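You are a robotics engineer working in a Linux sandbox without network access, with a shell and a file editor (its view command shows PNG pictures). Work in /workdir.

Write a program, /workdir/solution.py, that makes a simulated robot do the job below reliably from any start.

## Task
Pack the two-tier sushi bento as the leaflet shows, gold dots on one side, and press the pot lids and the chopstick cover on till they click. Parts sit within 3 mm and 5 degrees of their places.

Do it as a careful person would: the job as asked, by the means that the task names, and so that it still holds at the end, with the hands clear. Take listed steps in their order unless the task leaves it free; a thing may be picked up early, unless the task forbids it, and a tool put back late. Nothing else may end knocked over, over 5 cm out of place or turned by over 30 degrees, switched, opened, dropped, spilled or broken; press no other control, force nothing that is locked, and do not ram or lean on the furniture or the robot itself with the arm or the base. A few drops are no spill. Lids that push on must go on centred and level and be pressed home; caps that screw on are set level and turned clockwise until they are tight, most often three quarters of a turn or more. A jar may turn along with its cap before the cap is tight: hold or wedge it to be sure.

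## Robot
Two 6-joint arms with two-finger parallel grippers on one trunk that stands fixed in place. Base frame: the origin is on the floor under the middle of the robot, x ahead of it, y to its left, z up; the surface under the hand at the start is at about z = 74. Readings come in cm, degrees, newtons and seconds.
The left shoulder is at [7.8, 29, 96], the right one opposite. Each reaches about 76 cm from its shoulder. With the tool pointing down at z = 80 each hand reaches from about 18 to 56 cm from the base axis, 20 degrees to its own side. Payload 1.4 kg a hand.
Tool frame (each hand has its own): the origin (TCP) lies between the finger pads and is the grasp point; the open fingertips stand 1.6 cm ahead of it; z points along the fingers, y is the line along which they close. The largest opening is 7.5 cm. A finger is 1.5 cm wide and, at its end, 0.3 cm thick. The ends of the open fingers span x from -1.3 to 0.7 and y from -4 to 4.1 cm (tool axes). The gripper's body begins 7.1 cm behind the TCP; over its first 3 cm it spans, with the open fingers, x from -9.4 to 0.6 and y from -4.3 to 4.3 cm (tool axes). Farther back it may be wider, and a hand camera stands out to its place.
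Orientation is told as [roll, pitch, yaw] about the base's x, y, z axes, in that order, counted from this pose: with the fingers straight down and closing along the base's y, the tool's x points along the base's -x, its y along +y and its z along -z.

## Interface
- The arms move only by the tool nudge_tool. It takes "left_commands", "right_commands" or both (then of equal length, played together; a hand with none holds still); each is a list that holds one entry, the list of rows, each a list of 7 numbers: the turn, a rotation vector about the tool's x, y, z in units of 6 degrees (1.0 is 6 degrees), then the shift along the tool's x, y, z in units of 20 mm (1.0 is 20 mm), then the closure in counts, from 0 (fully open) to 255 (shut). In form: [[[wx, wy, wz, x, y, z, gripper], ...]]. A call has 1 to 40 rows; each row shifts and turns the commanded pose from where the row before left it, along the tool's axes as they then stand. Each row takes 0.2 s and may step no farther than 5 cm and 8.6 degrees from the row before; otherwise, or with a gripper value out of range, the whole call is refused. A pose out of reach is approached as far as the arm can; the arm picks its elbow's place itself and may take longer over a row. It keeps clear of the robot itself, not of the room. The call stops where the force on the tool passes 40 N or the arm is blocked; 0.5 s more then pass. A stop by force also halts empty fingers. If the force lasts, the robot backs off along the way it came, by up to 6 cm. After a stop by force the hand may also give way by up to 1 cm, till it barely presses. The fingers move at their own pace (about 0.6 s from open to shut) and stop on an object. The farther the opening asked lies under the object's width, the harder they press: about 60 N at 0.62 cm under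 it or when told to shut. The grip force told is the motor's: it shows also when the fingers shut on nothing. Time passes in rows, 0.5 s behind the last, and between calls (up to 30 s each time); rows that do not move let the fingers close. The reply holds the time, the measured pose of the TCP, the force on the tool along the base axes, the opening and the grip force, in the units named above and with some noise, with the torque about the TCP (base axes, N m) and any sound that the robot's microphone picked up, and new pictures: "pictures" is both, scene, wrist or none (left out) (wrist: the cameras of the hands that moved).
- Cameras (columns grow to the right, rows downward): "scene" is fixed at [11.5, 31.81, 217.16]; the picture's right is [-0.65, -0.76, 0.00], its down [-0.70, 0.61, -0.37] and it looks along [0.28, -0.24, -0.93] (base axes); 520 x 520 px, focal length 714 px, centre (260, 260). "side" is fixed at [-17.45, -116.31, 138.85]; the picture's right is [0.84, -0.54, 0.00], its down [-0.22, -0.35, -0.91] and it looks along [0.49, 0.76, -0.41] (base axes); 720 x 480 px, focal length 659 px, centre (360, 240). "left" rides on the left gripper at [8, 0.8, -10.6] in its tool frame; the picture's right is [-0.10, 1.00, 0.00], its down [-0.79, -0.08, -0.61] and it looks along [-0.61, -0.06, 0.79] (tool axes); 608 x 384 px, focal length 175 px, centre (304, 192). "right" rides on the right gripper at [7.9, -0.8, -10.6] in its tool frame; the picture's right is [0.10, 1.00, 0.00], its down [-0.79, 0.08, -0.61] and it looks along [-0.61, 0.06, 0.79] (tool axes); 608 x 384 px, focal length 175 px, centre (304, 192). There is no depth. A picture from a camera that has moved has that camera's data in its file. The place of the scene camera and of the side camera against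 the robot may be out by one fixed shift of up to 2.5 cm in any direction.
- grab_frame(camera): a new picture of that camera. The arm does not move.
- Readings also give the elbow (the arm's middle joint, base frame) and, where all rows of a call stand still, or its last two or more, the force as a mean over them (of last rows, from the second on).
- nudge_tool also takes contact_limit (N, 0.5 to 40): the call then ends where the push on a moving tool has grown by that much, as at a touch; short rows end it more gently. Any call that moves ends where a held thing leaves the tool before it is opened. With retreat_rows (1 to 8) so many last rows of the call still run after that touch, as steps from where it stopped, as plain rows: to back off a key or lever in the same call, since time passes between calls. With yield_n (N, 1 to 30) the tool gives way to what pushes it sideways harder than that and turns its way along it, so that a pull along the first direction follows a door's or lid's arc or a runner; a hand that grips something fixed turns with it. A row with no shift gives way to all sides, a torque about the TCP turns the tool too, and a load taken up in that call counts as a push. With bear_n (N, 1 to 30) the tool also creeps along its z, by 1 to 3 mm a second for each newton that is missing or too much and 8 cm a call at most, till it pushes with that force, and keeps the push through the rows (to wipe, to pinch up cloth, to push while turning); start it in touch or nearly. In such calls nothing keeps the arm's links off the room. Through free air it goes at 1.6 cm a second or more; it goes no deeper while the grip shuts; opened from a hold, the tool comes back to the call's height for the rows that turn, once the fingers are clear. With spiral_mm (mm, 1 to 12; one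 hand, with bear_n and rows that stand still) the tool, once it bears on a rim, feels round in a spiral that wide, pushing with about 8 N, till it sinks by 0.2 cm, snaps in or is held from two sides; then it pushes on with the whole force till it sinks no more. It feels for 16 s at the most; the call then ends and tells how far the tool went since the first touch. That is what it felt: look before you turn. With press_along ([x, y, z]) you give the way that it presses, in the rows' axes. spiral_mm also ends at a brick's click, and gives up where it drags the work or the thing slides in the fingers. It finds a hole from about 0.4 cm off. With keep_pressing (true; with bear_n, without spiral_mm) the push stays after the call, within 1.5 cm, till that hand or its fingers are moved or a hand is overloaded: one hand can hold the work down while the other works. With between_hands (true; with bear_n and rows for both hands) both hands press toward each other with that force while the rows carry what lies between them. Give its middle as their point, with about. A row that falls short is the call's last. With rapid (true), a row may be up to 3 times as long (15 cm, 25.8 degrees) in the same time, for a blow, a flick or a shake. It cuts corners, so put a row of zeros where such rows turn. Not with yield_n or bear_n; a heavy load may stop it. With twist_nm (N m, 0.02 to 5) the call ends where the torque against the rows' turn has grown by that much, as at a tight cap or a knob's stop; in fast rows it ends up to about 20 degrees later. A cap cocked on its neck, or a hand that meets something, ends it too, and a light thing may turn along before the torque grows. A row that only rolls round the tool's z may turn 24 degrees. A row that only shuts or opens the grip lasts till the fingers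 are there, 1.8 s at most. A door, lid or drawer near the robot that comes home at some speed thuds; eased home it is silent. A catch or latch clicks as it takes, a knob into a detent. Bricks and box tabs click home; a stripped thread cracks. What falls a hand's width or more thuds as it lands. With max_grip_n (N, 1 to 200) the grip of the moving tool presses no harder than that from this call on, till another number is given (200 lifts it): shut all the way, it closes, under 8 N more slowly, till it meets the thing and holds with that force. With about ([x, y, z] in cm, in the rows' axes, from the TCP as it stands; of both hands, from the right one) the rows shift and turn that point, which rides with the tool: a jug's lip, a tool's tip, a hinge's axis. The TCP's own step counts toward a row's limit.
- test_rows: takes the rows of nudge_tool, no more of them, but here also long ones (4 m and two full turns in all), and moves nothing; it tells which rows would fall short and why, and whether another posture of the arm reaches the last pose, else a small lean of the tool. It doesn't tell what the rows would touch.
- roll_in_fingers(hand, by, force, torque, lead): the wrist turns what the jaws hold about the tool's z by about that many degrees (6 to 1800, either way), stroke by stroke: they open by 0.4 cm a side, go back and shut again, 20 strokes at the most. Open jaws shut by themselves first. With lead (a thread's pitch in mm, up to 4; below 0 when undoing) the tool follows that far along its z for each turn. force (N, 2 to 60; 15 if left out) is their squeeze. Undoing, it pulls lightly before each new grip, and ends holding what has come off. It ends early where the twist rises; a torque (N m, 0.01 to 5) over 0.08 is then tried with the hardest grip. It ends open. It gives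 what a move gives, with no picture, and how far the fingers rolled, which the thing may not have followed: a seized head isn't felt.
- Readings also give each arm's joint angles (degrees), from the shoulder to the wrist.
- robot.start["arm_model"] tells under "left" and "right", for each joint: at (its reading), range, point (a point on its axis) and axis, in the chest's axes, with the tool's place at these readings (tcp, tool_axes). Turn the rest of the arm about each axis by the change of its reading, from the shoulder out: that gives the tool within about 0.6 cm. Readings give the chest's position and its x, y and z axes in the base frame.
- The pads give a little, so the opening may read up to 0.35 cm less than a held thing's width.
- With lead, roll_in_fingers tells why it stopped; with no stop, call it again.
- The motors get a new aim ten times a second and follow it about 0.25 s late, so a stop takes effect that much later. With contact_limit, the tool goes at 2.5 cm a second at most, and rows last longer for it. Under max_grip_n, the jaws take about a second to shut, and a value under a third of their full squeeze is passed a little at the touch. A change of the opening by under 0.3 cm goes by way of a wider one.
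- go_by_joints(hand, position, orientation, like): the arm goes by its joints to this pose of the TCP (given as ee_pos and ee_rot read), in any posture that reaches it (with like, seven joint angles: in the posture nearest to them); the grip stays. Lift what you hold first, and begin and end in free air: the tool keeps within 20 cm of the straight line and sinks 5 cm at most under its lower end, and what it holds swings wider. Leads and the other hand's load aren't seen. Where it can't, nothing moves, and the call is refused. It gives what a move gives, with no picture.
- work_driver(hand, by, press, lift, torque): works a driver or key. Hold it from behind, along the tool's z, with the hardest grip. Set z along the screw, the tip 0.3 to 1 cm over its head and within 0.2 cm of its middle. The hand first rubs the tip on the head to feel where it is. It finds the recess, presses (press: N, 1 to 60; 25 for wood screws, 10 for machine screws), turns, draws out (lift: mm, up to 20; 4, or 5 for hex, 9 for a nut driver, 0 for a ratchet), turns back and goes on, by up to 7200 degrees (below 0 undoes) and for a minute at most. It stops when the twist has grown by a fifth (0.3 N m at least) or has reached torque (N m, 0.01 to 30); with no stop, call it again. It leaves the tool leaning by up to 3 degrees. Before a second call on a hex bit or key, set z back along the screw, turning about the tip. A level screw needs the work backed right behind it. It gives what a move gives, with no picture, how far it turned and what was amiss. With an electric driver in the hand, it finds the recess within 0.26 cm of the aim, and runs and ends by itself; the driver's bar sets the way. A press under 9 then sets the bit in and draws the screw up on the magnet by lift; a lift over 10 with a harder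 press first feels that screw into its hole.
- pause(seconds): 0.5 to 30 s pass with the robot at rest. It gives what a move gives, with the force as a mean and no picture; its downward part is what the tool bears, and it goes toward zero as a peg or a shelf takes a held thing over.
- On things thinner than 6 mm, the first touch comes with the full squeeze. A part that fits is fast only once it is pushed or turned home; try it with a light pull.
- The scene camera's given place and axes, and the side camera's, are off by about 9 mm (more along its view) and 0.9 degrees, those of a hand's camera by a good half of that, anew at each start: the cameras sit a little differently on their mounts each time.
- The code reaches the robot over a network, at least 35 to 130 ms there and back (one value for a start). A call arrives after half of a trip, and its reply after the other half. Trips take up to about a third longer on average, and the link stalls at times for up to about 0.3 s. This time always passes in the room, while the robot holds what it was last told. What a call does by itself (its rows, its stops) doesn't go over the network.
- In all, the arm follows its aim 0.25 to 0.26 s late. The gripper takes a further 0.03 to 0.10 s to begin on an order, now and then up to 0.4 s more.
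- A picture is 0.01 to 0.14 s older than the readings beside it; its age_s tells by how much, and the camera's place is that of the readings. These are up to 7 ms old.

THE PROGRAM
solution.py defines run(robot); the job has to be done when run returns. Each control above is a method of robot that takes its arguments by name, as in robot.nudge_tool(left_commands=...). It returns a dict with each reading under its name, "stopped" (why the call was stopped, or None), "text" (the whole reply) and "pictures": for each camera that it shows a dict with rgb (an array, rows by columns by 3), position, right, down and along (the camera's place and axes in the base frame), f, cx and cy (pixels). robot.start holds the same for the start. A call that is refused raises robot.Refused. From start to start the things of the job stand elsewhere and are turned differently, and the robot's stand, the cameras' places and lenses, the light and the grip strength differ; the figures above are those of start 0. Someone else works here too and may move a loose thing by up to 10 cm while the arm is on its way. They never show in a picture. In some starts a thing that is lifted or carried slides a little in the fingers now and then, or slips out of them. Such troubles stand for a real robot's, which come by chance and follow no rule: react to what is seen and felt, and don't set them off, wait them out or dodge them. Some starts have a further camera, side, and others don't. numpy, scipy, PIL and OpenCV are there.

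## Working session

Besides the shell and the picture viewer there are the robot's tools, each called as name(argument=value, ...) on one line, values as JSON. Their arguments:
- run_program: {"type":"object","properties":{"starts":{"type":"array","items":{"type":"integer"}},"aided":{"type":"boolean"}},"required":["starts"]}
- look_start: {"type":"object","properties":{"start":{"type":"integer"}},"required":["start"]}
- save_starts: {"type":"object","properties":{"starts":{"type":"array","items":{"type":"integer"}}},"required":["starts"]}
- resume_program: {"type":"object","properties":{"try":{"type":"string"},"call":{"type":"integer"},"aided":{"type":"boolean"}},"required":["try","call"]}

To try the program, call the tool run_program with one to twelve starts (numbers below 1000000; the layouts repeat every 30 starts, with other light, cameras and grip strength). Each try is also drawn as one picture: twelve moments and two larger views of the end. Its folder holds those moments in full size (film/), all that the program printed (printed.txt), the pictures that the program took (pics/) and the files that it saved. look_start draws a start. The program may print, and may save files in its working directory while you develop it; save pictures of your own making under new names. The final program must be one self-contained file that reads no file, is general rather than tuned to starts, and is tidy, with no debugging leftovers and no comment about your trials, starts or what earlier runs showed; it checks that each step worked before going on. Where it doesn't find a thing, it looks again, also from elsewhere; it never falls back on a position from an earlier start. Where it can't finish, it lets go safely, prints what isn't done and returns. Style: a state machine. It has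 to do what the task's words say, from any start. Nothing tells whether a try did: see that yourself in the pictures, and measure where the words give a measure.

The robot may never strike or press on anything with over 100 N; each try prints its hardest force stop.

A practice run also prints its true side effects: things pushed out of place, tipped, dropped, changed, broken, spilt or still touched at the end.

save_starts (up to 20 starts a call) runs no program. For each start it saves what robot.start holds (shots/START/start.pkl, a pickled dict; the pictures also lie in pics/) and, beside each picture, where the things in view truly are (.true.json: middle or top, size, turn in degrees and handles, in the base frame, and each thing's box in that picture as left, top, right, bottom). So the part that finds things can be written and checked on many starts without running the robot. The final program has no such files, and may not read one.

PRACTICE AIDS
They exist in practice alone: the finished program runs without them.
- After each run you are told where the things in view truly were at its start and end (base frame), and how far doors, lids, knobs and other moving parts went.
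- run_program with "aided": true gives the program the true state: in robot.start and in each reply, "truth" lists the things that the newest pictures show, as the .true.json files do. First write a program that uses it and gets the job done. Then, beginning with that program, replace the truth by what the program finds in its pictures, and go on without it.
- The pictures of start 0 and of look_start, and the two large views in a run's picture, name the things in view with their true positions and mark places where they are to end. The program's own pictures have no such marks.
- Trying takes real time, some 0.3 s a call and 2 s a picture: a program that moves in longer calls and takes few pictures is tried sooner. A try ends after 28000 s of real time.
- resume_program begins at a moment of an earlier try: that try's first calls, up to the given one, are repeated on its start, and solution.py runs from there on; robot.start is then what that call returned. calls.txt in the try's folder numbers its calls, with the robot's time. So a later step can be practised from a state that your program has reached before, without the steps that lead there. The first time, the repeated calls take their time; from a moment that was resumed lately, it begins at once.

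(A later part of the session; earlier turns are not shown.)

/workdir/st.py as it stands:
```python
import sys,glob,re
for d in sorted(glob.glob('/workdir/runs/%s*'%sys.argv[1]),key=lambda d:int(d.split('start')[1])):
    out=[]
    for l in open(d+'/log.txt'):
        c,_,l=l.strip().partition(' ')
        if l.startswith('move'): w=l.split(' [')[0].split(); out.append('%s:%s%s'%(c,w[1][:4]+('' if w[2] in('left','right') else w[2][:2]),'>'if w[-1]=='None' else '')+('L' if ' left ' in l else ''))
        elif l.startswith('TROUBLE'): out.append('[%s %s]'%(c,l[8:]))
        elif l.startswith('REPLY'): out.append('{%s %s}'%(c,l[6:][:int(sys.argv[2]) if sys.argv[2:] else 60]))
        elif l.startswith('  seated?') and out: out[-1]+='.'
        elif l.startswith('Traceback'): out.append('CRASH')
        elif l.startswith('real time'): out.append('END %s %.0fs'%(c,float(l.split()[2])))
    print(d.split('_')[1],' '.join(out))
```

run_program(starts=[28,16,18,21,25,27,29,1,2,13,15,24], aided=true)

```text
start 28: the program ran to its end; ended at 3145 s after 1723 calls; force stops 0; side effects: none; picture: runs/033_start28/film.png
truly, at the start (base frame, cm): black bento tier middle [48.9, -10.2, 76.1], turned -91.0 degrees; red bento tier middle [59.5, -34.2, 76.4], turned -83.0 degrees; bento divider middle [33.3, 28.2, 75.9], turned -60.0 degrees; bento divider middle [36.1, 29.8, 75.9], turned -60.0 degrees; bento divider middle [38.8, 31.4, 75.9], turned -60.0 degrees; carrot maki middle [54.3, 38.4, 75.3], turned 29.0 degrees; carrot maki middle [52.0, 5.4, 75.9], turned 118.0 degrees; avocado maki middle [68.8, 13.8, 75.3], turned -126.0 degrees; avocado maki middle [50.2, 18.6, 75.9], turned -144.0 degrees; cabbage maki middle [60.1, 3.7, 75.7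], turned 117.0 degrees; cabbage maki middle [54.7, 30.6, 75.9], turned -74.0 degrees; rice paper roll middle [63.2, 21.9, 75.5], turned 180.0 degrees; rice ball middle [39.2, 7.5, 75.8], turned -110.0 degrees; peanut sauce pot middle [29.5, -58.2, 75.1], turned -70.0 degrees; chilli sauce pot middle [35.8, -50.9, 75.1], turned -77.0 degrees; bento lid middle [40.5, -33.3, 75.2], turned -96.0 degrees
truly, at the end (base frame, cm): black bento tier middle [49.1, -10.2, 76.1], turned -92.0 degrees; red bento tier middle [49.0, -10.2, 80.0], turned -92.0 degrees; bento divider middle [48.8, -13.4, 80.1], turned -2.0 degrees; bento divider middle [49.0, -13.5, 75.9], turned -2.0 degrees; bento divider middle [49.3, -7.0, 75.9], turned -3.0 degrees; carrot maki middle [46.6, -3.6, 75.7], turned -66.0 degrees; carrot maki middle [52.2, -3.9, 75.7], turned -141.0 degrees; avocado maki middle [46.3, -10.1, 75.7], turned -126.0 degrees; avocado maki middle [51.8, -10.3, 75.7], turned -130.0 degrees; cabbage maki middle [51.7, -16.7, 75.7], turned -10.0 degrees; cabbage maki middle [46.0, -16.6, 75.7], turned -85.0 degrees; rice paper roll middle [48.8, -3.6, 80.1], turned -90.0 degrees; rice ball middle [39.2, 7.5, 75.8], turned -110.0 degrees; peanut sauce pot middle [46.0, -16.7, 79.7], turned 63.0 degrees; chilli sauce pot middle [51.6, -16.8, 79.7], turned 43.0 degrees; bento lid middle [40.5, -33.3, 75.2], turned -96.0 degrees
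Not done: rice paper roll, rice ball, lid, chopstick, chopstick, chopstick cover
Because the rice paper roll is out of reach

start 16: the program ran to its end; ended at 2795 s after 1565 calls; force stops 0; side effects: none; picture: runs/033_start16/film.png
truly, at the start (base frame, cm): black bento tier middle [50.8, -19.5, 76.1], turned -88.0 degrees; red bento tier middle [61.3, -42.9, 76.4], turned -95.0 degrees; bento divider middle [39.9, 20.3, 75.9], turned -91.0 degrees; bento divider middle [43.1, 20.3, 75.9], turned -91.0 degrees; bento divider middle [46.3, 20.2, 75.9], turned -91.0 degrees; carrot maki middle [50.7, 12.6, 75.7], turned 171.0 degrees; carrot maki middle [32.4, 5.8, 75.3], turned 42.0 degrees; avocado maki middle [35.3, -4.8, 75.3], turned -120.0 degrees; avocado maki middle [61.1, 11.6, 75.9], turned -98.0 degrees; cabbage maki middle [48.4, -5.2, 75.3], turned 7.0 degrees; cabbage maki middle [76.3, 19.7, 75.3], turned -64.0 degrees; rice paper roll middle [60.3, 4.9, 76.1], turned -91.0 degrees; rice ball middle [41.4, 5.8, 75.6], turned -1.0 degrees; peanut sauce pot middle [33.0, -52.1, 75.1], turned 93.0 degrees; chilli sauce pot middle [58.5, -66.1, 75.1], turned 38.0 degrees; bento lid middle [44.2, -44.4, 75.2], turned -96.0 degrees
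truly, at the end (base frame, cm): black bento tier middle [50.8, -19.5, 76.1], turned -88.0 degrees; red bento tier middle [50.9, -19.4, 80.0], turned -88.0 degrees; bento divider middle [51.1, -22.6, 80.1], turned -178.0 degrees; bento divider middle [50.8, -16.2, 75.9], turned -178.0 degrees; bento divider middle [51.0, -22.7, 75.9], turned -178.0 degrees; carrot maki middle [53.4, -13.0, 75.7], turned -66.0 degrees; carrot maki middle [47.9, -13.0, 75.7], turned 91.0 degrees; avocado maki middle [53.6, -19.4, 75.7], turned -60.0 degrees; avocado maki middle [48.1, -19.6, 75.7], turned -65.0 degrees; cabbage maki middle [53.8, -25.7, 75.7], turned -124.0 degrees; cabbage maki middle [48.2, -26.1, 75.7], turned -29.0 degrees; rice paper roll middle [56.9, 9.7, 76.1], turned -94.0 degrees; rice ball middle [41.4, 5.8, 75.6], turned -1.0 degrees; peanut sauce pot middle [48.4, -26.1, 79.7], turned -122.0 degrees; chilli sauce pot middle [53.9, -25.8, 79.7], turned -7.0 degrees; bento lid middle [44.2, -44.4, 75.2], turned -96.0 degrees
Not done: rice paper roll, rice ball, lid, chopstick, chopstick, chopstick cover
Because the rice paper roll is out of reach

start 18: the program ran to its end; ended at 3262 s after 1849 calls; force stops 0; side effects: none; picture: runs/033_start18/film.png
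truly, at the start (base frame, cm): black bento tier middle [54.5, -13.9, 76.1], turned -91.0 degrees; red bento tier middle [58.3, -42.8, 76.4], turned -94.0 degrees; bento divider middle [39.0, 20.1, 75.9], turned -88.0 degrees; bento divider middle [42.2, 20.3, 75.9], turned -88.0 degrees; bento divider middle [45.4, 20.4, 75.9], turned -88.0 degrees; carrot maki middle [61.8, 0.4, 75.9], turned -43.0 degrees; carrot maki middle [52.9, 13.3, 75.9], turned -66.0 degrees; avocado maki middle [53.5, 4.6, 75.9], turned -180.0 degrees; avocado maki middle [74.6, 22.1, 75.3], turned 50.0 degrees; cabbage maki middle [56.2, 35.0, 75.3], turned -126.0 degrees; cabbage maki middle [57.2, 21.3, 75.9], turned 148.0 degrees; rice paper roll middle [77.1, 13.1, 75.5], turned -173.0 degrees; rice ball middle [41.4, 8.2, 75.8], turned 50.0 degrees; peanut sauce pot middle [42.1, -64.8, 75.1], turned -41.0 degrees; chilli sauce pot middle [40.8, -57.8, 75.1], turned 96.0 degrees; bento lid middle [40.1, -38.3, 75.2], turned -97.0 degrees
truly, at the end (base frame, cm): black bento tier middle [54.6, -13.9, 76.1], turned -91.0 degrees; red bento tier middle [54.6, -13.8, 80.0], turned -91.0 degrees; bento divider middle [54.6, -17.0, 80.1], turned 179.0 degrees; bento divider middle [54.7, -10.7, 75.9], turned 180.0 degrees; bento divider middle [54.6, -17.1, 75.9], turned 179.0 degrees; carrot maki middle [57.4, -7.4, 75.7], turned -26.0 degrees; carrot maki middle [51.9, -7.5, 75.7], turned -43.0 degrees; avocado maki middle [57.3, -13.8, 75.7], turned -135.0 degrees; avocado maki middle [51.9, -13.7, 75.7], turned 80.0 degrees; cabbage maki middle [51.7, -20.4, 75.7], turned -130.0 degrees; cabbage maki middle [57.3, -20.4, 75.7], turned 147.0 degrees; rice paper roll middle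 [46.1, 19.7, 76.2], turned 2.0 degrees; rice ball middle [41.4, 8.3, 75.8], turned 50.0 degrees; peanut sauce pot middle [51.6, -20.3, 79.7], turned 95.0 degrees; chilli sauce pot middle [57.4, -20.3, 79.7], turned -148.0 degrees; bento lid middle [40.1, -38.3, 75.2], turned -97.0 degrees
Not done: rice paper roll, rice ball, lid, chopstick, chopstick, chopstick cover
Because the rice paper roll is out of reach

start 21: the program ran to its end; ended at 3202 s after 1774 calls; force stops 0; side effects: none; picture: runs/033_start21/film.png
truly, at the start (base frame, cm): black bento tier middle [46.9, -23.3, 76.1], turned -95.0 degrees; red bento tier middle [56.2, -46.9, 76.4], turned -89.0 degrees; bento divider middle [32.1, 12.5, 75.9], turned -94.0 degrees; bento divider middle [35.3, 12.3, 75.9], turned -94.0 degrees; bento divider middle [38.4, 12.1, 75.9], turned -94.0 degrees; carrot maki middle [71.4, 6.9, 75.3], turned -83.0 degrees; carrot maki middle [39.5, -6.0, 75.8], turned 122.0 degrees; avocado maki middle [61.3, -9.6, 75.6], turned 28.0 degrees; avocado maki middle [51.2, 24.4, 75.3], turned -102.0 degrees; cabbage maki middle [59.0, 0.1, 75.9], turned 129.0 degrees; cabbage maki middle [60.6, 23.5, 75.3], turned -150.0 degrees; rice paper roll middle [48.1, 12.3, 76.1], turned 137.0 degrees; rice ball middle [32.5, -2.5, 75.5], turned 55.0 degrees; peanut sauce pot middle [28.6, -56.5, 75.1], turned 63.0 degrees; chilli sauce pot middle [66.3, -70.1, 75.1], turned -157.0 degrees; bento lid middle [39.9, -49.1, 75.2], turned -88.0 degrees
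truly, at the end (base frame, cm): black bento tier middle [47.0, -23.3, 76.1], turned -95.0 degrees; red bento tier middle [47.0, -23.3, 80.0], turned -96.0 degrees; bento divider middle [46.6, -26.5, 80.1], turned 174.0 degrees; bento divider middle [47.2, -20.1, 75.9], turned 174.0 degrees; bento divider middle [46.8, -26.5, 75.9], turned 174.0 degrees; carrot maki middle [44.7, -16.8, 75.7], turned -77.0 degrees; carrot maki middle [50.4, -17.3, 75.7], turned -180.0 degrees; avocado maki middle [49.7, -23.5, 75.7], turned 78.0 degrees; avocado maki middle [44.2, -23.2, 75.7], turned -79.0 degrees; cabbage maki middle [49.3, -30.1, 75.7], turned 122.0 degrees; cabbage maki middle [43.6, -29.5, 75.7], turned -139.0 degrees; rice paper roll middle [47.5, -17.0, 80.1], turned 84.0 degrees; rice ball middle [47.0, -22.8, 79.9], turned -96.0 degrees; peanut sauce pot middle [43.5, -29.5, 79.7], turned -169.0 degrees; chilli sauce pot middle [49.1, -30.1, 79.7], turned -27.0 degrees; bento lid middle [47.0, -23.3, 83.0], turned 84.0 degrees

start 25: the program ran to its end; ended at 2456 s after 1503 calls; force stops 0; side effects: none; picture: runs/033_start25/film.png
truly, at the start (base frame, cm): black bento tier middle [48.3, -10.8, 76.1], turned -102.0 degrees; red bento tier middle [55.1, -37.6, 76.4], turned -93.0 degrees; bento divider middle [30.4, 25.1, 75.9], turned -90.0 degrees; bento divider middle [33.6, 25.0, 75.9], turned -90.0 degrees; bento divider middle [36.8, 25.0, 75.9], turned -90.0 degrees; carrot maki middle [29.4, 13.3, 75.3], turned 70.0 degrees; carrot maki middle [40.9, 14.9, 75.8], turned 72.0 degrees; avocado maki middle [57.9, 40.3, 75.3], turned -56.0 degrees; avocado maki middle [64.5, 12.5, 75.3], turned -30.0 degrees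; cabbage maki middle [51.5, 42.0, 75.3], turned -104.0 degrees; cabbage maki middle [44.8, 21.3, 75.8], turned -75.0 degrees; rice paper roll middle [48.6, 7.0, 76.1], turned 157.0 degrees; rice ball middle [30.8, 3.3, 75.3], turned -112.0 degrees; peanut sauce pot middle [38.2, -50.0, 75.1], turned -113.0 degrees; chilli sauce pot middle [56.6, -56.4, 75.1], turned 120.0 degrees; bento lid middle [39.5, -34.0, 75.2], turned -90.0 degrees
truly, at the end (base frame, cm): black bento tier middle [48.2, -10.8, 76.1], turned -102.0 degrees; red bento tier middle [48.3, -10.7, 80.0], turned -102.0 degrees; bento divider middle [47.7, -13.8, 80.1], turned 168.0 degrees; bento divider middle [48.9, -7.6, 75.9], turned -12.0 degrees; bento divider middle [47.5, -13.9, 75.9], turned -12.0 degrees; carrot maki middle [47.0, -3.8, 75.7], turned 103.0 degrees; carrot maki middle [52.4, -5.1, 75.7], turned 76.0 degrees; avocado maki middle [45.7, -10.1, 75.7], turned -176.0 degrees; avocado maki middle [51.0, -11.4, 75.7], turned -27.0 degrees; cabbage maki middle [44.1, -16.7, 75.7], turned -134.0 degrees; cabbage maki middle [49.5, -17.8, 75.7], turned -58.0 degrees; rice paper roll middle [49.7, -4.6, 80.1], turned -101.0 degrees; rice ball middle [48.4, -10.1, 79.9], turned -101.0 degrees; peanut sauce pot middle [44.2, -16.6, 79.7], turned -4.0 degrees; chilli sauce pot middle [49.8, -17.5, 79.7], turned -150.0 degrees; bento lid middle [48.3, -10.6, 83.0], turned 78.0 degrees

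start 27: the program ran to its end; ended at 2698 s after 1660 calls; force stops 0; side effects: none; picture: runs/033_start27/film.png
truly, at the start (base frame, cm): black bento tier middle [37.9, -15.6, 76.1], turned -84.0 degrees; red bento tier middle [47.0, -40.2, 76.4], turned -88.0 degrees; bento divider middle [19.5, 24.6, 75.9], turned -81.0 degrees; bento divider middle [22.6, 25.1, 75.9], turned -81.0 degrees; bento divider middle [25.8, 25.6, 75.9], turned -81.0 degrees; carrot maki middle [61.9, 15.9, 75.3], turned -98.0 degrees; carrot maki middle [53.1, 4.5, 75.6], turned 121.0 degrees; avocado maki middle [41.8, 31.9, 75.3], turned 180.0 degrees; avocado maki middle [48.6, 16.3, 75.9], turned 146.0 degrees; cabbage maki middle [32.7, 3.4, 75.8], turned 80.0 degrees; cabbage maki middle [21.8, -2.0, 75.3], turned 21.0 degrees; rice paper roll middle [43.6, 5.5, 76.1], turned 10.0 degrees; rice ball middle [24.9, 6.6, 75.7], turned 153.0 degrees; peanut sauce pot middle [52.7, -60.1, 75.1], turned 16.0 degrees; chilli sauce pot middle [24.1, -68.4, 75.1], turned 77.0 degrees; bento lid middle [28.4, -39.8, 75.2], turned -88.0 degrees
truly, at the end (base frame, cm): black bento tier middle [43.0, -12.3, 76.1], turned -88.0 degrees; red bento tier middle [43.1, -12.2, 80.0], turned -88.0 degrees; bento divider middle [43.2, -15.3, 80.1], turned -179.0 degrees; bento divider middle [42.9, -9.0, 75.9], turned -178.0 degrees; bento divider middle [43.0, -15.5, 75.9], turned -178.0 degrees; carrot maki middle [40.1, -5.9, 75.7], turned 173.0 degrees; carrot maki middle [45.6, -5.5, 75.7], turned 67.0 degrees; avocado maki middle [40.3, -12.4, 75.7], turned 75.0 degrees; avocado maki middle [45.9, -12.0, 75.7], turned 98.0 degrees; cabbage maki middle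 [46.1, -18.8, 75.7], turned 130.0 degrees; cabbage maki middle [40.4, -18.9, 75.7], turned 25.0 degrees; rice paper roll middle [42.8, -5.8, 80.1], turned 92.0 degrees; rice ball middle [43.0, -11.3, 79.9], turned -89.0 degrees; peanut sauce pot middle [40.5, -18.8, 79.7], turned 137.0 degrees; chilli sauce pot middle [45.9, -18.6, 79.7], turned -131.0 degrees; bento lid middle [43.0, -12.2, 83.0], turned 92.0 degrees

start 29: the program ran to its end; ended at 1512 s after 683 calls; force stops 0; side effects: none; picture: runs/033_start29/film.png
truly, at the start (base frame, cm): black bento tier middle [47.5, -20.0, 76.1], turned -90.0 degrees; red bento tier middle [56.9, -42.4, 76.4], turned 85.0 degrees; bento divider middle [32.5, 19.2, 75.9], turned -111.0 degrees; bento divider middle [35.5, 18.1, 75.9], turned -111.0 degrees; bento divider middle [38.5, 17.0, 75.9], turned -111.0 degrees; carrot maki middle [47.4, 10.5, 75.9], turned -31.0 degrees; carrot maki middle [42.3, -0.2, 75.6], turned 118.0 degrees; avocado maki middle [43.2, 27.1, 75.3], turned -145.0 degrees; avocado maki middle [66.5, 14.0, 75.3], turned 104.0 degrees; cabbage maki middle [28.6, -2.1, 75.3], turned 170.0 degrees; cabbage maki middle [65.9, 25.1, 75.3], turned 107.0 degrees; rice paper roll middle [61.9, -2.3, 76.1], turned 88.0 degrees; rice ball middle [51.2, -3.9, 75.9], turned 8.0 degrees; peanut sauce pot middle [30.7, -58.1, 75.1], turned -101.0 degrees; chilli sauce pot middle [47.3, -68.1, 75.1], turned 34.0 degrees; bento lid middle [40.7, -42.4, 75.2], turned -91.0 degrees
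truly, at the end (base frame, cm): black bento tier middle [47.7, -20.0, 76.1], turned -90.0 degrees; red bento tier middle [56.9, -42.4, 76.4], turned 85.0 degrees; bento divider middle [32.5, 19.2, 75.9], turned -111.0 degrees; bento divider middle [47.7, -16.8, 75.9], turned 180.0 degrees; bento divider middle [47.8, -23.2, 75.9], turned 180.0 degrees; carrot maki middle [50.4, -13.7, 75.7], turned 3.0 degrees; carrot maki middle [76.2, -67.5, 75.8], turned -28.0 degrees; avocado maki middle [43.2, 27.1, 75.3], turned -145.0 degrees; avocado maki middle [66.5, 14.0, 75.3], turned 104.0 degrees; cabbage maki middle [28.6, -2.1, 75.3], turned 170.0 degrees; cabbage maki middle [65.9, 25.1, 75.3], turned 107.0 degrees; rice paper roll middle [61.9, -2.3, 76.1], turned 88.0 degrees; rice ball middle [51.2, -3.9, 75.9], turned 8.0 degrees; peanut sauce pot middle [30.7, -58.1, 75.1], turned -101.0 degrees; chilli sauce pot middle [47.3, -68.1, 75.1], turned 34.0 degrees; bento lid middle [40.7, -42.4, 75.2], turned -90.0 degrees
Not done: carrot maki, avocado maki, avocado maki, cabbage maki, cabbage maki, red tier, divider, chilli pot, peanut pot, pot lid, pot lid, rice paper roll, rice ball, lid, chopstick, chopstick, chopstick cover
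Because the carrot maki is not to be found

start 1: the program ran to its end; ended at 3388 s after 1930 calls; force stops 0; side effects: none; picture: runs/033_start1/film.png
truly, at the start (base frame, cm): black bento tier middle [52.4, -19.8, 76.1], turned -87.0 degrees; red bento tier middle [61.4, -43.2, 76.4], turned -88.0 degrees; bento divider middle [38.0, 20.6, 75.9], turned -90.0 degrees; bento divider middle [41.2, 20.6, 75.9], turned -90.0 degrees; bento divider middle [44.4, 20.6, 75.9], turned -90.0 degrees; carrot maki middle [77.8, 9.6, 75.3], turned 16.0 degrees; carrot maki middle [55.6, 31.5, 75.3], turned -49.0 degrees; avocado maki middle [50.1, 4.1, 75.8], turned 178.0 degrees; avocado maki middle [60.7, 9.3, 75.9], turned 47.0 degrees; cabbage maki middle [69.5, 29.2, 75.3], turned -71.0 degrees; cabbage maki middle [73.2, 15.5, 75.3], turned 90.0 degrees; rice paper roll middle [40.9, 8.6, 75.5], turned 89.0 degrees; rice ball middle [38.9, -4.3, 75.8], turned 166.0 degrees; peanut sauce pot middle [34.0, -59.0, 75.1], turned 57.0 degrees; chilli sauce pot middle [44.1, -62.6, 75.1], turned -35.0 degrees; bento lid middle [42.8, -43.0, 75.2], turned -92.0 degrees
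truly, at the end (base frame, cm): black bento tier middle [52.7, -19.7, 76.1], turned -88.0 degrees; red bento tier middle [52.8, -19.7, 80.0], turned -88.0 degrees; bento divider middle [53.0, -22.9, 80.1], turned -178.0 degrees; bento divider middle [52.6, -16.5, 75.9], turned -178.0 degrees; bento divider middle [52.9, -22.9, 75.9], turned -178.0 degrees; carrot maki middle [49.5, -13.5, 75.7], turned -89.0 degrees; avocado maki middle [55.4, -19.7, 75.7], turned -164.0 degrees; avocado maki middle [49.9, -20.0, 75.7], turned 43.0 degrees; cabbage maki middle [50.1, -26.3, 75.7], turned -105.0 degrees; cabbage maki middle [55.7, -26.0, 75.7], turned 88.0 degrees; rice paper roll middle [52.5, -13.5, 80.1], turned 92.0 degrees; rice ball middle [52.9, -19.1, 79.9], turned -87.0 degrees; peanut sauce pot middle [50.3, -26.4, 79.7], turned 180.0 degrees; chilli sauce pot middle [55.9, -26.2, 79.7], turned 5.0 degrees; bento lid middle [52.8, -19.8, 83.0], turned 93.0 degrees; short chopstick middle [51.8, -19.8, 83.7], turned -87.0 degrees

start 2: the program ran to its end; ended at 3304 s after 2013 calls; force stops 0; side effects: none; picture: runs/033_start2/film.png
truly, at the start (base frame, cm): black bento tier middle [52.9, -24.9, 76.1], turned -90.0 degrees; red bento tier middle [64.2, -48.0, 76.4], turned -84.0 degrees; bento divider middle [37.3, 12.8, 75.9], turned -103.0 degrees; bento divider middle [40.4, 12.1, 75.9], turned -103.0 degrees; bento divider middle [43.6, 11.4, 75.9], turned -103.0 degrees; carrot maki middle [51.2, -10.4, 75.9], turned 5.0 degrees; carrot maki middle [59.1, -8.1, 75.9], turned 33.0 degrees; avocado maki middle [53.5, 21.6, 75.3], turned 156.0 degrees; avocado maki middle [74.1, 17.7, 75.3], turned 60.0 degrees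; cabbage maki middle [53.0, 13.2, 75.9], turned 27.0 degrees; cabbage maki middle [69.6, -1.1, 75.3], turned -3.0 degrees; rice paper roll middle [48.5, -1.4, 75.8], turned 56.0 degrees; rice ball middle [36.2, -5.4, 75.6], turned 49.0 degrees; peanut sauce pot middle [39.1, -73.0, 75.1], turned -47.0 degrees; chilli sauce pot middle [60.7, -69.8, 75.1], turned 101.0 degrees; bento lid middle [41.9, -49.9, 75.2], turned -172.0 degrees
truly, at the end (base frame, cm): black bento tier middle [52.9, -24.8, 76.1], turned -91.0 degrees; red bento tier middle [52.9, -24.9, 80.0], turned -91.0 degrees; bento divider middle [53.0, -28.1, 80.1], turned 179.0 degrees; bento divider middle [52.9, -21.6, 75.9], turned 179.0 degrees; bento divider middle [53.0, -28.0, 75.9], turned 179.0 degrees; carrot maki middle [55.8, -18.5, 75.7], turned 63.0 degrees; carrot maki middle [50.2, -18.4, 75.7], turned 78.0 degrees; avocado maki middle [50.0, -24.7, 75.7], turned -173.0 degrees; cabbage maki middle [50.0, -31.4, 75.7], turned 68.0 degrees; cabbage maki middle [55.8, -31.5, 75.7], turned 68.0 degrees; rice paper roll middle [52.9, -18.6, 80.1], turned 89.0 degrees; rice ball middle [53.0, -24.3, 79.9], turned -92.0 degrees; peanut sauce pot middle [50.1, -31.4, 79.7], turned 102.0 degrees; chilli sauce pot middle [55.7, -31.4, 79.7], turned 41.0 degrees; bento lid middle [52.9, -25.0, 83.0], turned -91.0 degrees; short chopstick middle [51.8, -25.0, 83.7], turned -91.0 degrees

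start 13: the program ran to its end; ended at 2884 s after 1686 calls; force stops 0; side effects: none; picture: runs/033_start13/film.png
truly, at the start (base frame, cm): black bento tier middle [47.4, -27.0, 76.1], turned -94.0 degrees; red bento tier middle [58.5, -51.3, 76.4], turned -79.0 degrees; bento divider middle [32.8, 11.0, 75.9], turned -90.0 degrees; bento divider middle [36.0, 11.0, 75.9], turned -90.0 degrees; bento divider middle [39.2, 11.0, 75.9], turned -90.0 degrees; carrot maki middle [45.2, 14.8, 75.6], turned 76.0 degrees; carrot maki middle [60.2, -8.4, 75.9], turned -30.0 degrees; avocado maki middle [59.5, -1.4, 75.9], turned 81.0 degrees; avocado maki middle [53.6, -8.5, 75.9], turned 44.0 degrees; cabbage maki middle [76.0, 5.4, 75.3], turned 22.0 degrees; cabbage maki middle [29.1, -5.0, 75.3], turned -171.0 degrees; rice paper roll middle [28.2, 3.9, 75.5], turned 180.0 degrees; rice ball middle [40.9, -8.4, 75.7], turned -69.0 degrees; peanut sauce pot middle [31.1, -65.9, 75.1], turned -44.0 degrees; chilli sauce pot middle [68.2, -68.5, 75.1], turned 161.0 degrees; bento lid middle [41.6, -49.6, 75.2], turned -90.0 degrees
truly, at the end (base frame, cm): black bento tier middle [48.1, -21.8, 76.1], turned -94.0 degrees; red bento tier middle [48.0, -21.8, 80.0], turned -94.0 degrees; bento divider middle [47.7, -25.0, 80.1], turned 176.0 degrees; bento divider middle [48.2, -18.5, 75.9], turned 176.0 degrees; bento divider middle [47.9, -25.0, 75.9], turned 177.0 degrees; carrot maki middle [45.8, -15.0, 75.7], turned 101.0 degrees; carrot maki middle [51.2, -15.6, 75.7], turned 13.0 degrees; avocado maki middle [45.3, -21.6, 75.7], turned 139.0 degrees; avocado maki middle [50.8, -21.9, 75.7], turned 71.0 degrees; cabbage maki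 middle [44.8, -28.1, 75.7], turned 41.0 degrees; cabbage maki middle [50.4, -28.4, 75.7], turned 69.0 degrees; rice paper roll middle [48.4, -15.6, 80.1], turned 86.0 degrees; rice ball middle [47.9, -21.3, 79.9], turned -93.0 degrees; peanut sauce pot middle [44.8, -28.2, 79.7], turned 101.0 degrees; chilli sauce pot middle [50.4, -28.5, 79.7], turned -97.0 degrees; bento lid middle [48.0, -21.7, 83.0], turned 86.0 degrees

start 15: the program ran to its end; ended at 2663 s after 1599 calls; force stops 0; side effects: none; picture: runs/033_start15/film.png
truly, at the start (base frame, cm): black bento tier middle [46.1, -21.1, 76.1], turned -86.0 degrees; red bento tier middle [57.0, -44.0, 76.4], turned -90.0 degrees; bento divider middle [30.5, 15.3, 75.9], turned -83.0 degrees; bento divider middle [33.7, 15.7, 75.9], turned -83.0 degrees; bento divider middle [36.9, 16.1, 75.9], turned -83.0 degrees; carrot maki middle [70.1, 2.4, 75.3], turned 15.0 degrees; carrot maki middle [59.4, 10.9, 75.7], turned -67.0 degrees; avocado maki middle [34.2, -7.8, 75.3], turned -13.0 degrees; avocado maki middle [48.9, 24.1, 75.9], turned 44.0 degrees; cabbage maki middle [76.1, 9.1, 75.3], turned -148.0 degrees; cabbage maki middle [43.9, 10.5, 75.9], turned -179.0 degrees; rice paper roll middle [45.7, -2.6, 75.9], turned 8.0 degrees; rice ball middle [33.9, 3.1, 75.8], turned 65.0 degrees; peanut sauce pot middle [50.0, -70.1, 75.1], turned -118.0 degrees; chilli sauce pot middle [28.9, -48.4, 75.1], turned -108.0 degrees; bento lid middle [41.0, -46.7, 75.2], turned -85.0 degrees
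truly, at the end (base frame, cm): black bento tier middle [46.2, -21.1, 76.1], turned -86.0 degrees; red bento tier middle [46.2, -21.2, 80.0], turned -86.0 degrees; bento divider middle [46.5, -24.4, 80.1], turned -176.0 degrees; bento divider middle [46.0, -17.9, 75.9], turned -176.0 degrees; bento divider middle [46.5, -24.3, 75.9], turned -175.0 degrees; carrot maki middle [48.5, -14.4, 75.7], turned 71.0 degrees; carrot maki middle [43.0, -15.0, 75.7], turned -23.0 degrees; avocado maki middle [49.1, -20.9, 75.7], turned 49.0 degrees; avocado maki middle [43.4, -21.4, 75.7], turned 60.0 degrees; cabbage maki middle [44.0, -27.8, 75.7], turned -160.0 degrees; cabbage maki middle [49.6, -27.2, 75.7], turned 64.0 degrees; rice paper roll middle [45.6, -15.1, 80.1], turned -86.0 degrees; rice ball middle [46.0, -20.5, 79.9], turned -86.0 degrees; peanut sauce pot middle [44.0, -27.9, 79.7], turned 20.0 degrees; chilli sauce pot middle [49.5, -27.6, 79.7], turned 32.0 degrees; bento lid middle [46.3, -21.3, 83.0], turned 94.0 degrees

start 24: the program ran to its end; ended at 3224 s after 1962 calls; force stops 0; side effects: none; picture: runs/033_start24/film.png
truly, at the start (base frame, cm): black bento tier middle [46.6, -32.4, 76.1], turned -90.0 degrees; red bento tier middle [63.6, -62.3, 76.4], turned -11.0 degrees; bento divider middle [38.7, 2.3, 75.9], turned -84.0 degrees; bento divider middle [41.9, 2.6, 75.9], turned -84.0 degrees; bento divider middle [45.0, 2.9, 75.9], turned -84.0 degrees; carrot maki middle [66.2, -3.1, 75.7], turned 154.0 degrees; carrot maki middle [31.9, -2.5, 75.3], turned 36.0 degrees; avocado maki middle [38.8, 18.2, 75.3], turned -5.0 degrees; avocado maki middle [41.6, -12.7, 75.6], turned 81.0 degrees; cabbage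 maki middle [58.3, 9.0, 75.9], turned -92.0 degrees; cabbage maki middle [30.4, 7.7, 75.3], turned -96.0 degrees; rice paper roll middle [67.0, 7.3, 75.9], turned -42.0 degrees; rice ball middle [54.9, -0.4, 75.9], turned 155.0 degrees; peanut sauce pot middle [29.2, -43.5, 75.1], turned 138.0 degrees; chilli sauce pot middle [48.2, -72.1, 75.1], turned -108.0 degrees; bento lid middle [41.4, -56.4, 75.2], turned -82.0 degrees
truly, at the end (base frame, cm): black bento tier middle [46.6, -32.6, 76.1], turned -91.0 degrees; red bento tier middle [46.6, -32.6, 80.0], turned -92.0 degrees; bento divider middle [46.4, -35.8, 80.1], turned 178.0 degrees; bento divider middle [46.4, -35.8, 75.9], turned 178.0 degrees; bento divider middle [46.7, -29.4, 75.9], turned 178.0 degrees; carrot maki middle [49.5, -26.1, 75.7], turned 29.0 degrees; carrot maki middle [43.9, -26.1, 75.7], turned 100.0 degrees; avocado maki middle [43.8, -32.5, 75.7], turned -154.0 degrees; avocado maki middle [49.4, -32.5, 75.7], turned -10.0 degrees; cabbage maki middle [49.3, -39.1, 75.7], turned 116.0 degrees; cabbage maki middle [43.5, -39.0, 75.7], turned 124.0 degrees; rice paper roll middle [46.6, -26.3, 80.1], turned -92.0 degrees; rice ball middle [46.5, -32.0, 79.9], turned -93.0 degrees; peanut sauce pot middle [43.6, -39.0, 79.7], turned -105.0 degrees; chilli sauce pot middle [49.2, -39.2, 79.7], turned -154.0 degrees; bento lid middle [46.6, -32.6, 83.0], turned -92.0 degrees
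```

```bash
cd /workdir && python st.py 033 2>&1 | cut -c1-260 | head -80
```

```text
start1 49:divi. 122:divi. 279:carrma>L 317:carrma. 372:carrma. 447:carrma. 518:carrma>L 556:carrma. 612:avocma. 683:avocma>L 723:avocma. 784:cabbma>L 820:cabbma. 892:cabbma>L 940:cabbma. 1016:redti. 1074:divi. 1135:chilpo {1152 stopped in row 16 (right hand): 
start2 49:divi. 112:divi.. 200:carrma. 263:carrma. 322:carrma. 381:carrma. 440:carrma> 483:carrma. 540:avocma>L 582:avocma. 643:avocma>L 689:avocma. 736:avocma. 813:cabbma> 860:cabbma. 930:cabbma>L 972:cabbma. 1034:cabbma. 1100:redti. 1164:divi. 1232:chilpo> 1
start13 [24 the black tier has been moved] 71:divi. 134:divi. 199:carrma. 249:carrma. 306:carrma. 356:avocma. 418:avocma> 454:avocma. 512:cabbma. 570:cabbma. 708:cabbma>L 755:cabbma. 813:cabbma. 883:redti. 938:divi. 1064:chilpo> 1102:chilpo. 1155:peanpo. 1202:
start15 51:divi. 122:divi. 191:carrma>L 235:carrma. 291:carrma. 344:carrma>L 380:carrma. 440:avocma. 499:avocma. 560:avocma>L 596:avocma. 652:cabbma. 751:cabbma>L 791:cabbma. 858:redti. 912:divi. 972:chilpo. 1028:peanpo> 1068:peanpo. 1163:potli> 1203:potli {12
start16 49:divi. 128:divi. 197:carrma. 266:carrma. 325:carrma> {350 stopped in row 24 (right hand): the held thing left the tool} [350 the right arm stopped: stopped in row 24 (right hand): the held thing left the tool; the commanded pose is now the measured o
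start18 49:divi. 125:divi.. 202:carrma>L 242:carrma. 316:carrma. 384:carrma>L 430:carrma. 488:avocma. 564:avocma>L 609:avocma. 671:avocma. 720:avocma. 786:cabbma>L 827:cabbma. 903:cabbma>L 944:cabbma. 1020:redti. 1077:divi. 1151:chilpo. 1204:peanpo. 1304:potli
start21 49:divi. 114:divi. 174:carrma. 227:carrma>L 264:carrma. 327:avocma> 365:avocma. [441 the avocado maki is not where it was] 447:avocma>L 489:avocma. 536:cabbma>L 575:cabbma. 647:cabbma>L 684:cabbma. 745:redti. 797:divi. 945:chilpo> 985:chilpo. 1050:pean
start24 49:divi. 110:divi. 179:carrma> 217:carrma. 278:carrma. 337:avocma. 409:avocma. 488:avocma. 555:avocma. 610:cabbma>L 654:cabbma. 719:cabbma. 816:redti. 874:divi. 944:chilpo> 979:chilpo. 1038:peanpo. 1091:potli {1134 None [] {'heard': 'snap'}}. 1149:potl
start25 49:diviL. 112:diviL. 175:carrma. 232:carrma. 301:avocma>L 337:avocma. 394:avocma. 451:avocma. 518:avocmaL. 589:cabbma>L 632:cabbma. 700:cabbma>L 739:cabbma. 807:redti. 855:divi. 920:chilpo. 973:peanpo. 1021:potli {1053 None [] {'heard': 'snap'}}. 1064:
start27 [24 the black tier has been moved] 73:divi. 155:divi. 236:carrmaL. 308:carrmaL. 372:carrmaL. 439:avocmaL. 518:avocmaL. 578:cabbma. 639:cabbma. 734:redti. [788 the divider is out of reach] 814:divi. 896:chilpo. 945:peanpo. 993:potli {1025 None [] {'hear
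start28 [51 the divider is out of reach] 54:diviL.. 130:diviL... 217:carrma. 286:carrma. 381:carrma>L 423:carrma. 491:carrmaL. 553:carrma. 615:avocma>L 656:avocma. 716:avocma>L 756:avocma. 819:cabbma> 860:cabbma. 938:cabbma> 981:cabbma. 1045:cabbma>L 1089:cabb
start29 53:divi. 132:divi. 202:carrma. 276:carrma. 333:carrma> 373:carrma {389 stopped in row 11 (right hand): the held thing left the tool} [389 the right arm stopped: stopped in row 11 (right hand): the held thing left the tool; the commanded pose is now the
```

```bash
cd /workdir && cat lg.py sv.py ld.py q9.py; cat dev.py | head -120
```

```text
"""python3 lg.py RUN from to [all]: the log between two calls, without the matches of bystanders"""
import sys,re
run,a,b=sys.argv[1],int(sys.argv[2]),int(sys.argv[3])
f=(f'/tmp/rp/{run[1:]}' if run[0]=='r' else f'/workdir/runs/{run}')+'/log.txt'
for l in open(f):
    m=re.match(r' *(\d+) ',l)
    if m and a<=int(m[1])<=b:
        if not sys.argv[4:] and (' match ' in l or 'settle' in l): continue
        if ' 0 0.00 chi 0' in l: continue
        print(re.sub(r' +',' ',l.rstrip())[:170])
import sys,cv2,numpy as np
from util import grid
run=sys.argv[1]; ims=[cv2.imread((f'/tmp/rp/{run[1:]}' if run[0]=='r' else f'/workdir/runs/{run}')+f'/s{int(n):03d}.jpg')[...,::-1] for n in sys.argv[2:]]
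grid("a",ims,1 if len(ims)<2 else 2 if len(ims)<7 else 3,1 if len(ims)<2 else .7 if len(ims)<7 else .5)
"""load(run, checkpoint) -> job, with the present code"""
import sys,pickle,glob
src=''.join(open(f).read() for f in sorted(glob.glob('/workdir/m/*.py')))+open('/workdir/dev.py').read()
exec(compile(src,'all','exec'))
def log(*a):
    if VERB[0]: print(*a)
VERB=[False]
def snap(*a): pass
DEV['robot']=None
def ld(run,call,state='*'):
    f=sorted(glob.glob(f'/workdir/runs/{run}/k{call:04d}_{state}.pkl'))[0]
    job,name,c=Loader(open(f,'rb')).load(); return job
from ld import *
import lib
def scene(j,run,call):
    import json
    from PIL import Image
    L=pickle.load(open(f'/workdir/runs/{run}/replies.pkl','rb')); F=sorted(glob.glob(f'/workdir/runs/{run}/pics/*_scene.png'),key=lambda f:int(os.path.basename(f).split('_')[0])); k=0
    for n,a,o in L:
        if 'scene' in o['pictures']:
            if o['call']<=call: pic=dict(o['pictures']['scene'],rgb=np.array(Image.open(F[k]))[...,:3])
            k+=1
    j.space.scene=View(pic,j.space.overhead_gain,j.space.overhead.world()); j.space.look_from_above=lambda:None
if __name__=='__main__':
  for run,call,kind in (('026_start13',48,CHILLI_POT),('026_start13',73,MAKI['cabbage']),('026_start1',83,MAKI['carrot']),('026_start18',78,ROLL)):
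    j=ld(run,call); scene(j,run,call); sp=j.space; far=lambda p:min(math.dist(p.world()[:2,3],a.foot) for a in sp.arms); p=max(j.parts(kind),key=far); a=sp.nearest_arm(p.world()[:3,3])
    print(run,p,p.world()[:3,3],far(p),'stand',a.tool.parent.world()[:3,3],a.tool.errors[:6])
    for x in (2.2,1.8,1.3,1,.7):
        t=sp.drag_pose(a,p,(upright(*p.world()[:3,3],a.bearing(p.world()[:3,3]))@shift(x,0,p.kind.height+.3))[:3,3]); print('  ',x,t is not None and a.tool.angles_for(t))
    try:
        t0=time.time(); T=sp.drag_plan(a,p); print('   plan',len(T),((T[0]@shift(z=1.6))-p.world())[:3,3],(T[-1]-T[0])[:3,3],time.time()-t0)
    except Trouble as e: print(e)


# ---- development only
import pickle, time, os
np.set_printoptions(suppress=True, linewidth=220, precision=2)
DEV = dict(n=0, calls=0, file=None, replies=[], t0=time.time(), snap=True, truth={})
def log(*a):
    if DEV['file'] is None: DEV['file'] = open('log.txt', 'w')
    print('%4d' % DEV['calls'], *a, file=DEV['file'], flush=True)
TNAME = {'black tier': 'black bento tier', 'red tier': 'red bento tier', 'divider': 'bento divider', 'lid': 'bento lid', 'chilli pot': 'chilli sauce pot', 'peanut pot': 'peanut sauce pot'}
def true_pose(p):
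    c = [t for t in DEV['truth'] if t['name'] == TNAME.get(p.kind.name, p.kind.name)]
    if not c: return None
    m = place(p.world(), np.array([[0, 0, p.kind.height / 2]]))[0]
    t = min(c, key=lambda t: norm(np.array(t['centre']) - m))
    return t, m
def compare(space, wanted):
    if not DEV['truth']: return
    e = []
    for p in wanted:
        r = true_pose(p)
        if r: e.append((p, r[1] - r[0]['centre'], wrap(yaw_of(p.world()) - r[0]['yaw'], p.kind.period or 1e-6), lean_of(p.world()), r[0]['tilt']))
    for p, d, y, l, t in e: log('    TRUTH', p, d, 'yaw %.1f lean %.1f/%d' % (y, l, t), *(['rel', d - e[1][1]] if len(e) > 1 and p is e[0][0] else []))
def snap(space, view, camera, wanted, results):
    DEV['n'] += 1
    log('  snap', DEV['n'], [str(p) for p in wanted], results)
    compare(space, wanted)
    if not DEV['snap']: return
    s = 2; model = space.model; view.pose = camera.world()
    im = cv2.resize((255 * (np.clip(view.rgb, 0, 255) / 255) ** .8).astype(np.uint8), None, fx=s, fy=s, interpolation=cv2.INTER_CUBIC)
    for p in model.parts:
        rel = inverse(view.pose) @ p.world()
        if view.focal < 400 and norm(rel[:3, 3]) > 45: continue
        for o in p.kind.outlines or [Outline(p.kind.blocks[0], ())]:
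            P, A = outline_points(view, o, rel)
            if len(P) < 3: continue
            P = P[model.visible(p, view.pose[:3, 3], place(p.world(), P))]; X = place(rel, P)
            for u in np.clip((view.pixels(X[X[:, 2] > 2]) + .5) * s - .5, -9999, 9999): cv2.circle(im, (int(u[0] * 16), int(u[1] * 16)), 8, (0, 255, 255), -1, cv2.LINE_AA, 4)
    cv2.putText(im, '%d c%d %s %s' % (DEV['n'], DEV['calls'], [str(p) for p in wanted], results), (4, 24), 0, .8, (255, 255, 0), 2)
    cv2.imwrite('s%03d.jpg' % DEV['n'], im[..., ::-1], [cv2.IMWRITE_JPEG_QUALITY, 82])
class Recorder:
    def __init__(s, robot): s.robot = robot; s.Refused = robot.Refused; s.start = robot.start; s.keep('start', {}, robot.start)
    def keep(s, name, args, o):
        o['call'] = DEV['calls']
        for p in (o.get('pictures') or {}).values(): p['call'] = DEV['calls']
        DEV['replies'].append((name, args, dict(o, pictures={c: dict(p, rgb=None) for c, p in (o.get('pictures') or {}).items()})))
        if o.get('truth'): DEV['truth'] = o['truth']['things'] if isinstance(o['truth'], dict) else o['truth']
        extra = [l for l in o['text'].split('\n') if l.split(':')[0] not in o and 'joints allow' not in l and 'pics/' not in l and 'picture' not in l[:30]] if name != 'start' else []
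        odd = {k: v for k, v in o.items() if k not in s.start and k not in ('truth', 'taken', 'call', 'stops so far') and 'mean force' not in k and 'joints allow' not in k}
        if extra or o['stopped'] or odd: log('REPLY', o['stopped'], extra, odd)
    def __getattr__(s, name):
        def call(**args):
            DEV['calls'] += 1; o = getattr(s.robot, name)(**args); s.keep(name, args, o); return o
        return call
import sys, types, traceback, io
ALL_KINDS = {k.name: k for k in [BLACK_TIER, RED_TIER, LID, COVER, DIVIDER, CHOPSTICK, LEAFLET, ROLL, BALL, CHILLI_POT, PEANUT_POT, POT_LID, *MAKI.values()]}
class Keeper(pickle.Pickler):
    def persistent_id(s, o):
        if isinstance(o, Kind): return 'K' + o.name
        if isinstance(o, Recorder): return 'R'
        if isinstance(o, type) and globals().get(o.__name__) is o and o.__module__ == Part.__module__: return 'C' + o.__name__
class Loader(pickle.Unpickler):
    def persistent_load(s, i): return ALL_KINDS[i[1:]] if i[0] == 'K' else DEV['robot'] if i == 'R' else globals()[i[1:]]
View.__getstate__ = lambda s: dict(s.__dict__, maps={})
Workspace.__getstate__ = lambda s: dict(s.__dict__, recent=[], scene=None)
Arm.__getstate__ = lambda s: dict(s.__dict__, reply=dict(s.reply, pictures=None))
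def checkpoint(job, state):
    log('STATE', state.name, len(job.placed), job.part, 'real %.0f' % (time.time() - DEV['t0']))
    if state.name != 'SURVEY':
        with open('k%04d_%s.pkl' % (DEV['calls'], state.name), 'wb') as f: Keeper(f).dump((job, state.name, DEV['calls']))
    return hook(job, state) if 'hook' in globals() else state
DEV['events'] = []; DEV['parts'] = []
def coded(o):
    if isinstance(o, Part): return ('P', [n for n in o.model.nodes if isinstance(n, Part)].index(o))
    if isinstance(o, Arm): return ('A', o.side)
    if isinstance(o, Kind): return ('K', o.name)
    if isinstance(o, (Hit, Grasp)): return (type(o).__name__, tuple(o))
    if isinstance(o, dict): return ('pic' if 'rgb' in o else 'reply', o['call'])
    if isinstance(o, (list, tuple)): return ('L', [coded(x) for x in o])
    return ('V', o)
def recorded(name):
    f = getattr(Workspace, name)
    def g(s, *a):
        if name != 'drop' or sys._getframe(1).f_code.co_name != 'let_go': DEV['events'].append((DEV['calls'], name, [coded(x) for x in a]))
        return f(s, *a)
    setattr(Workspace, name, g)
for name in ('observe', 'learn', 'add', 'register', 'lose', 'take_hold', 'let_go', 'drop'): recorded(name)
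_run = run
def run(robot):
    DEV['robot'] = rec = Recorder(robot)
    try:
        if 'RESUME' in globals():
            job, name, DEV['calls'] = Loader(open(RESUME, 'rb')).load()
            job.space.scene = View(dict(rgb=np.zeros((520, 520, 3)), f=700, cx=260, cy=260), 1, np.eye(4))
            job.run(State[name])
        else: _run(rec)
    except Exception:
        log(traceback.format_exc()); print('CRASH', traceback.format_exc()[-200:])
    finally:
        log('real time', time.time() - DEV['t0'], 'cpu', time.process_time())
        if DEV['snap'] is True: pickle.dump(DEV['replies'], open('replies.pkl', 'wb')); pickle.dump(DEV['events'], open('events.pkl', 'wb'))
```

```bash
cd /workdir && for s in 28 16 18 29; do echo "== $s"; grep -n "TROUBLE\| move \|REPLY" runs/033_start$s/log.txt | grep -v "heard': 'snap\|move divider\|move .* maki" | tail -22 | cut -d: -f2- | sed 's/  */ /g' | cut -c1-170; done
```

```text
== 28
 51 TROUBLE the divider is out of reach
1171 move red tier right 0.7 black tier [ 0.05 -6.62 4.4 7.81 -0. 178.9 ]
1306 move chilli pot right 0.3 red tier [ -0.16 0. 2.48 0. -14.92 0. ]
1365 move peanut pot right 0.2 red tier [-0.05 0. 2.5 0. -4.97 0. ]
1416 move pot lid right 0.2 chilli pot [-0.05 0. 1.9 0. -4.97 0. ]
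1457 move pot lid right 1.5 peanut pot [ -0.25 0. 1.84 0. -24.87 0. ]
1563 move rice paper roll left 4.6 red tier [ -0. -1.75 2.14 19.51 -19.51 87.98]
1653 TROUBLE the rice paper roll is out of reach
1662 TROUBLE the rice paper roll is out of reach
1671 TROUBLE the rice paper roll is out of reach
1679 TROUBLE the rice paper roll is out of reach
1687 TROUBLE the rice paper roll is out of reach
1695 TROUBLE the rice paper roll is out of reach
1704 TROUBLE the rice paper roll is out of reach
1713 TROUBLE the rice paper roll is out of reach
1722 TROUBLE the rice paper roll is out of reach
== 16
 350 REPLY stopped in row 24 (right hand): the held thing left the tool; the commanded pose is now the measured one [] {'stopped in row 24 (right hand)': 'the held thing 
 350 TROUBLE the right arm stopped: stopped in row 24 (right hand): the held thing left the tool; the commanded pose is now the measured one
 877 move red tier right 0.9 black tier [ 0.05 -6.62 4.4 7.81 -0. 178.9 ]
 950 REPLY None [] {'right hand out of reach, approached as far as the arm can': "row 3 (row 3: the arm can't take that pose from this posture; short by 2.0 cm and 1.0 de
 950 TROUBLE the right arm stopped: right hand out of reach, approached as far as the arm can
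1005 move chilli pot right 4.1 None [ -0.39 0. 2.36 0. -39.79 0. ]
1042 move chilli pot right 0.5 red tier [-0.05 0. 2.5 0. -4.97 0. ]
1094 move peanut pot right 0.4 red tier [-0.05 0. 2.5 0. -4.97 0. ]
1145 move pot lid right 4.5 None [ -0.43 0. 1.72 0. -45.76 0. ]
1183 move pot lid right 0.4 chilli pot [-0.05 0. 1.9 0. -4.97 0. ]
1231 move pot lid right 0.3 peanut pot [ -0.16 0. 1.88 0. -14.92 0. ]
1493 TROUBLE the rice paper roll does not come nearer
1529 TROUBLE the rice paper roll is out of reach
1534 TROUBLE the rice paper roll is out of reach
1539 TROUBLE the rice paper roll is out of reach
1544 TROUBLE the rice paper roll is out of reach
1549 TROUBLE the rice paper roll is out of reach
1554 TROUBLE the rice paper roll is out of reach
1559 TROUBLE the rice paper roll is out of reach
1564 TROUBLE the rice paper roll is out of reach
== 18
1020 move red tier right 0.8 black tier [ 0.05 -6.62 4.4 7.81 -0. 178.9 ]
1151 move chilli pot right 1.8 red tier [ -0.25 0. 2.44 0. -24.87 0. ]
1204 move peanut pot right 0.4 red tier [ -0.16 0. 2.48 0. -14.92 0. ]
1304 move pot lid right 6.5 None [ -0.46 0. 1.69 0. -49.74 0. ]
1342 move pot lid right 1.8 chilli pot [ -0.25 0. 1.84 0. -24.87 0. ]
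1394 move pot lid right 3.9 None [ -0.39 0. 1.76 0. -39.79 0. ]
1436 move pot lid right 0.2 peanut pot [-0.05 0. 1.9 0. -4.97 0. ]
1808 TROUBLE the rice paper roll is out of reach
1813 TROUBLE the rice paper roll is out of reach
1818 TROUBLE the rice paper roll is out of reach
1823 TROUBLE the rice paper roll is out of reach
1828 TROUBLE the rice paper roll is out of reach
1833 TROUBLE the rice paper roll is out of reach
1838 TROUBLE the rice paper roll is out of reach
1843 TROUBLE the rice paper roll is out of reach
1848 TROUBLE the rice paper roll is out of reach
== 29
 389 REPLY stopped in row 11 (right hand): the held thing left the tool; the commanded pose is now the measured one [] {'stopped in row 11 (right hand)': 'the held thing 
 389 TROUBLE the right arm stopped: stopped in row 11 (right hand): the held thing left the tool; the commanded pose is now the measured one
 481 TROUBLE the carrot maki is not to be found
 507 TROUBLE the carrot maki is not to be found
 532 TROUBLE the carrot maki is not to be found
 557 TROUBLE the carrot maki is not to be found
 582 TROUBLE the carrot maki is not to be found
 607 TROUBLE the carrot maki is not to be found
 632 TROUBLE the carrot maki is not to be found
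 657 TROUBLE the carrot maki is not to be found
 682 TROUBLE the carrot maki is not to be found
```

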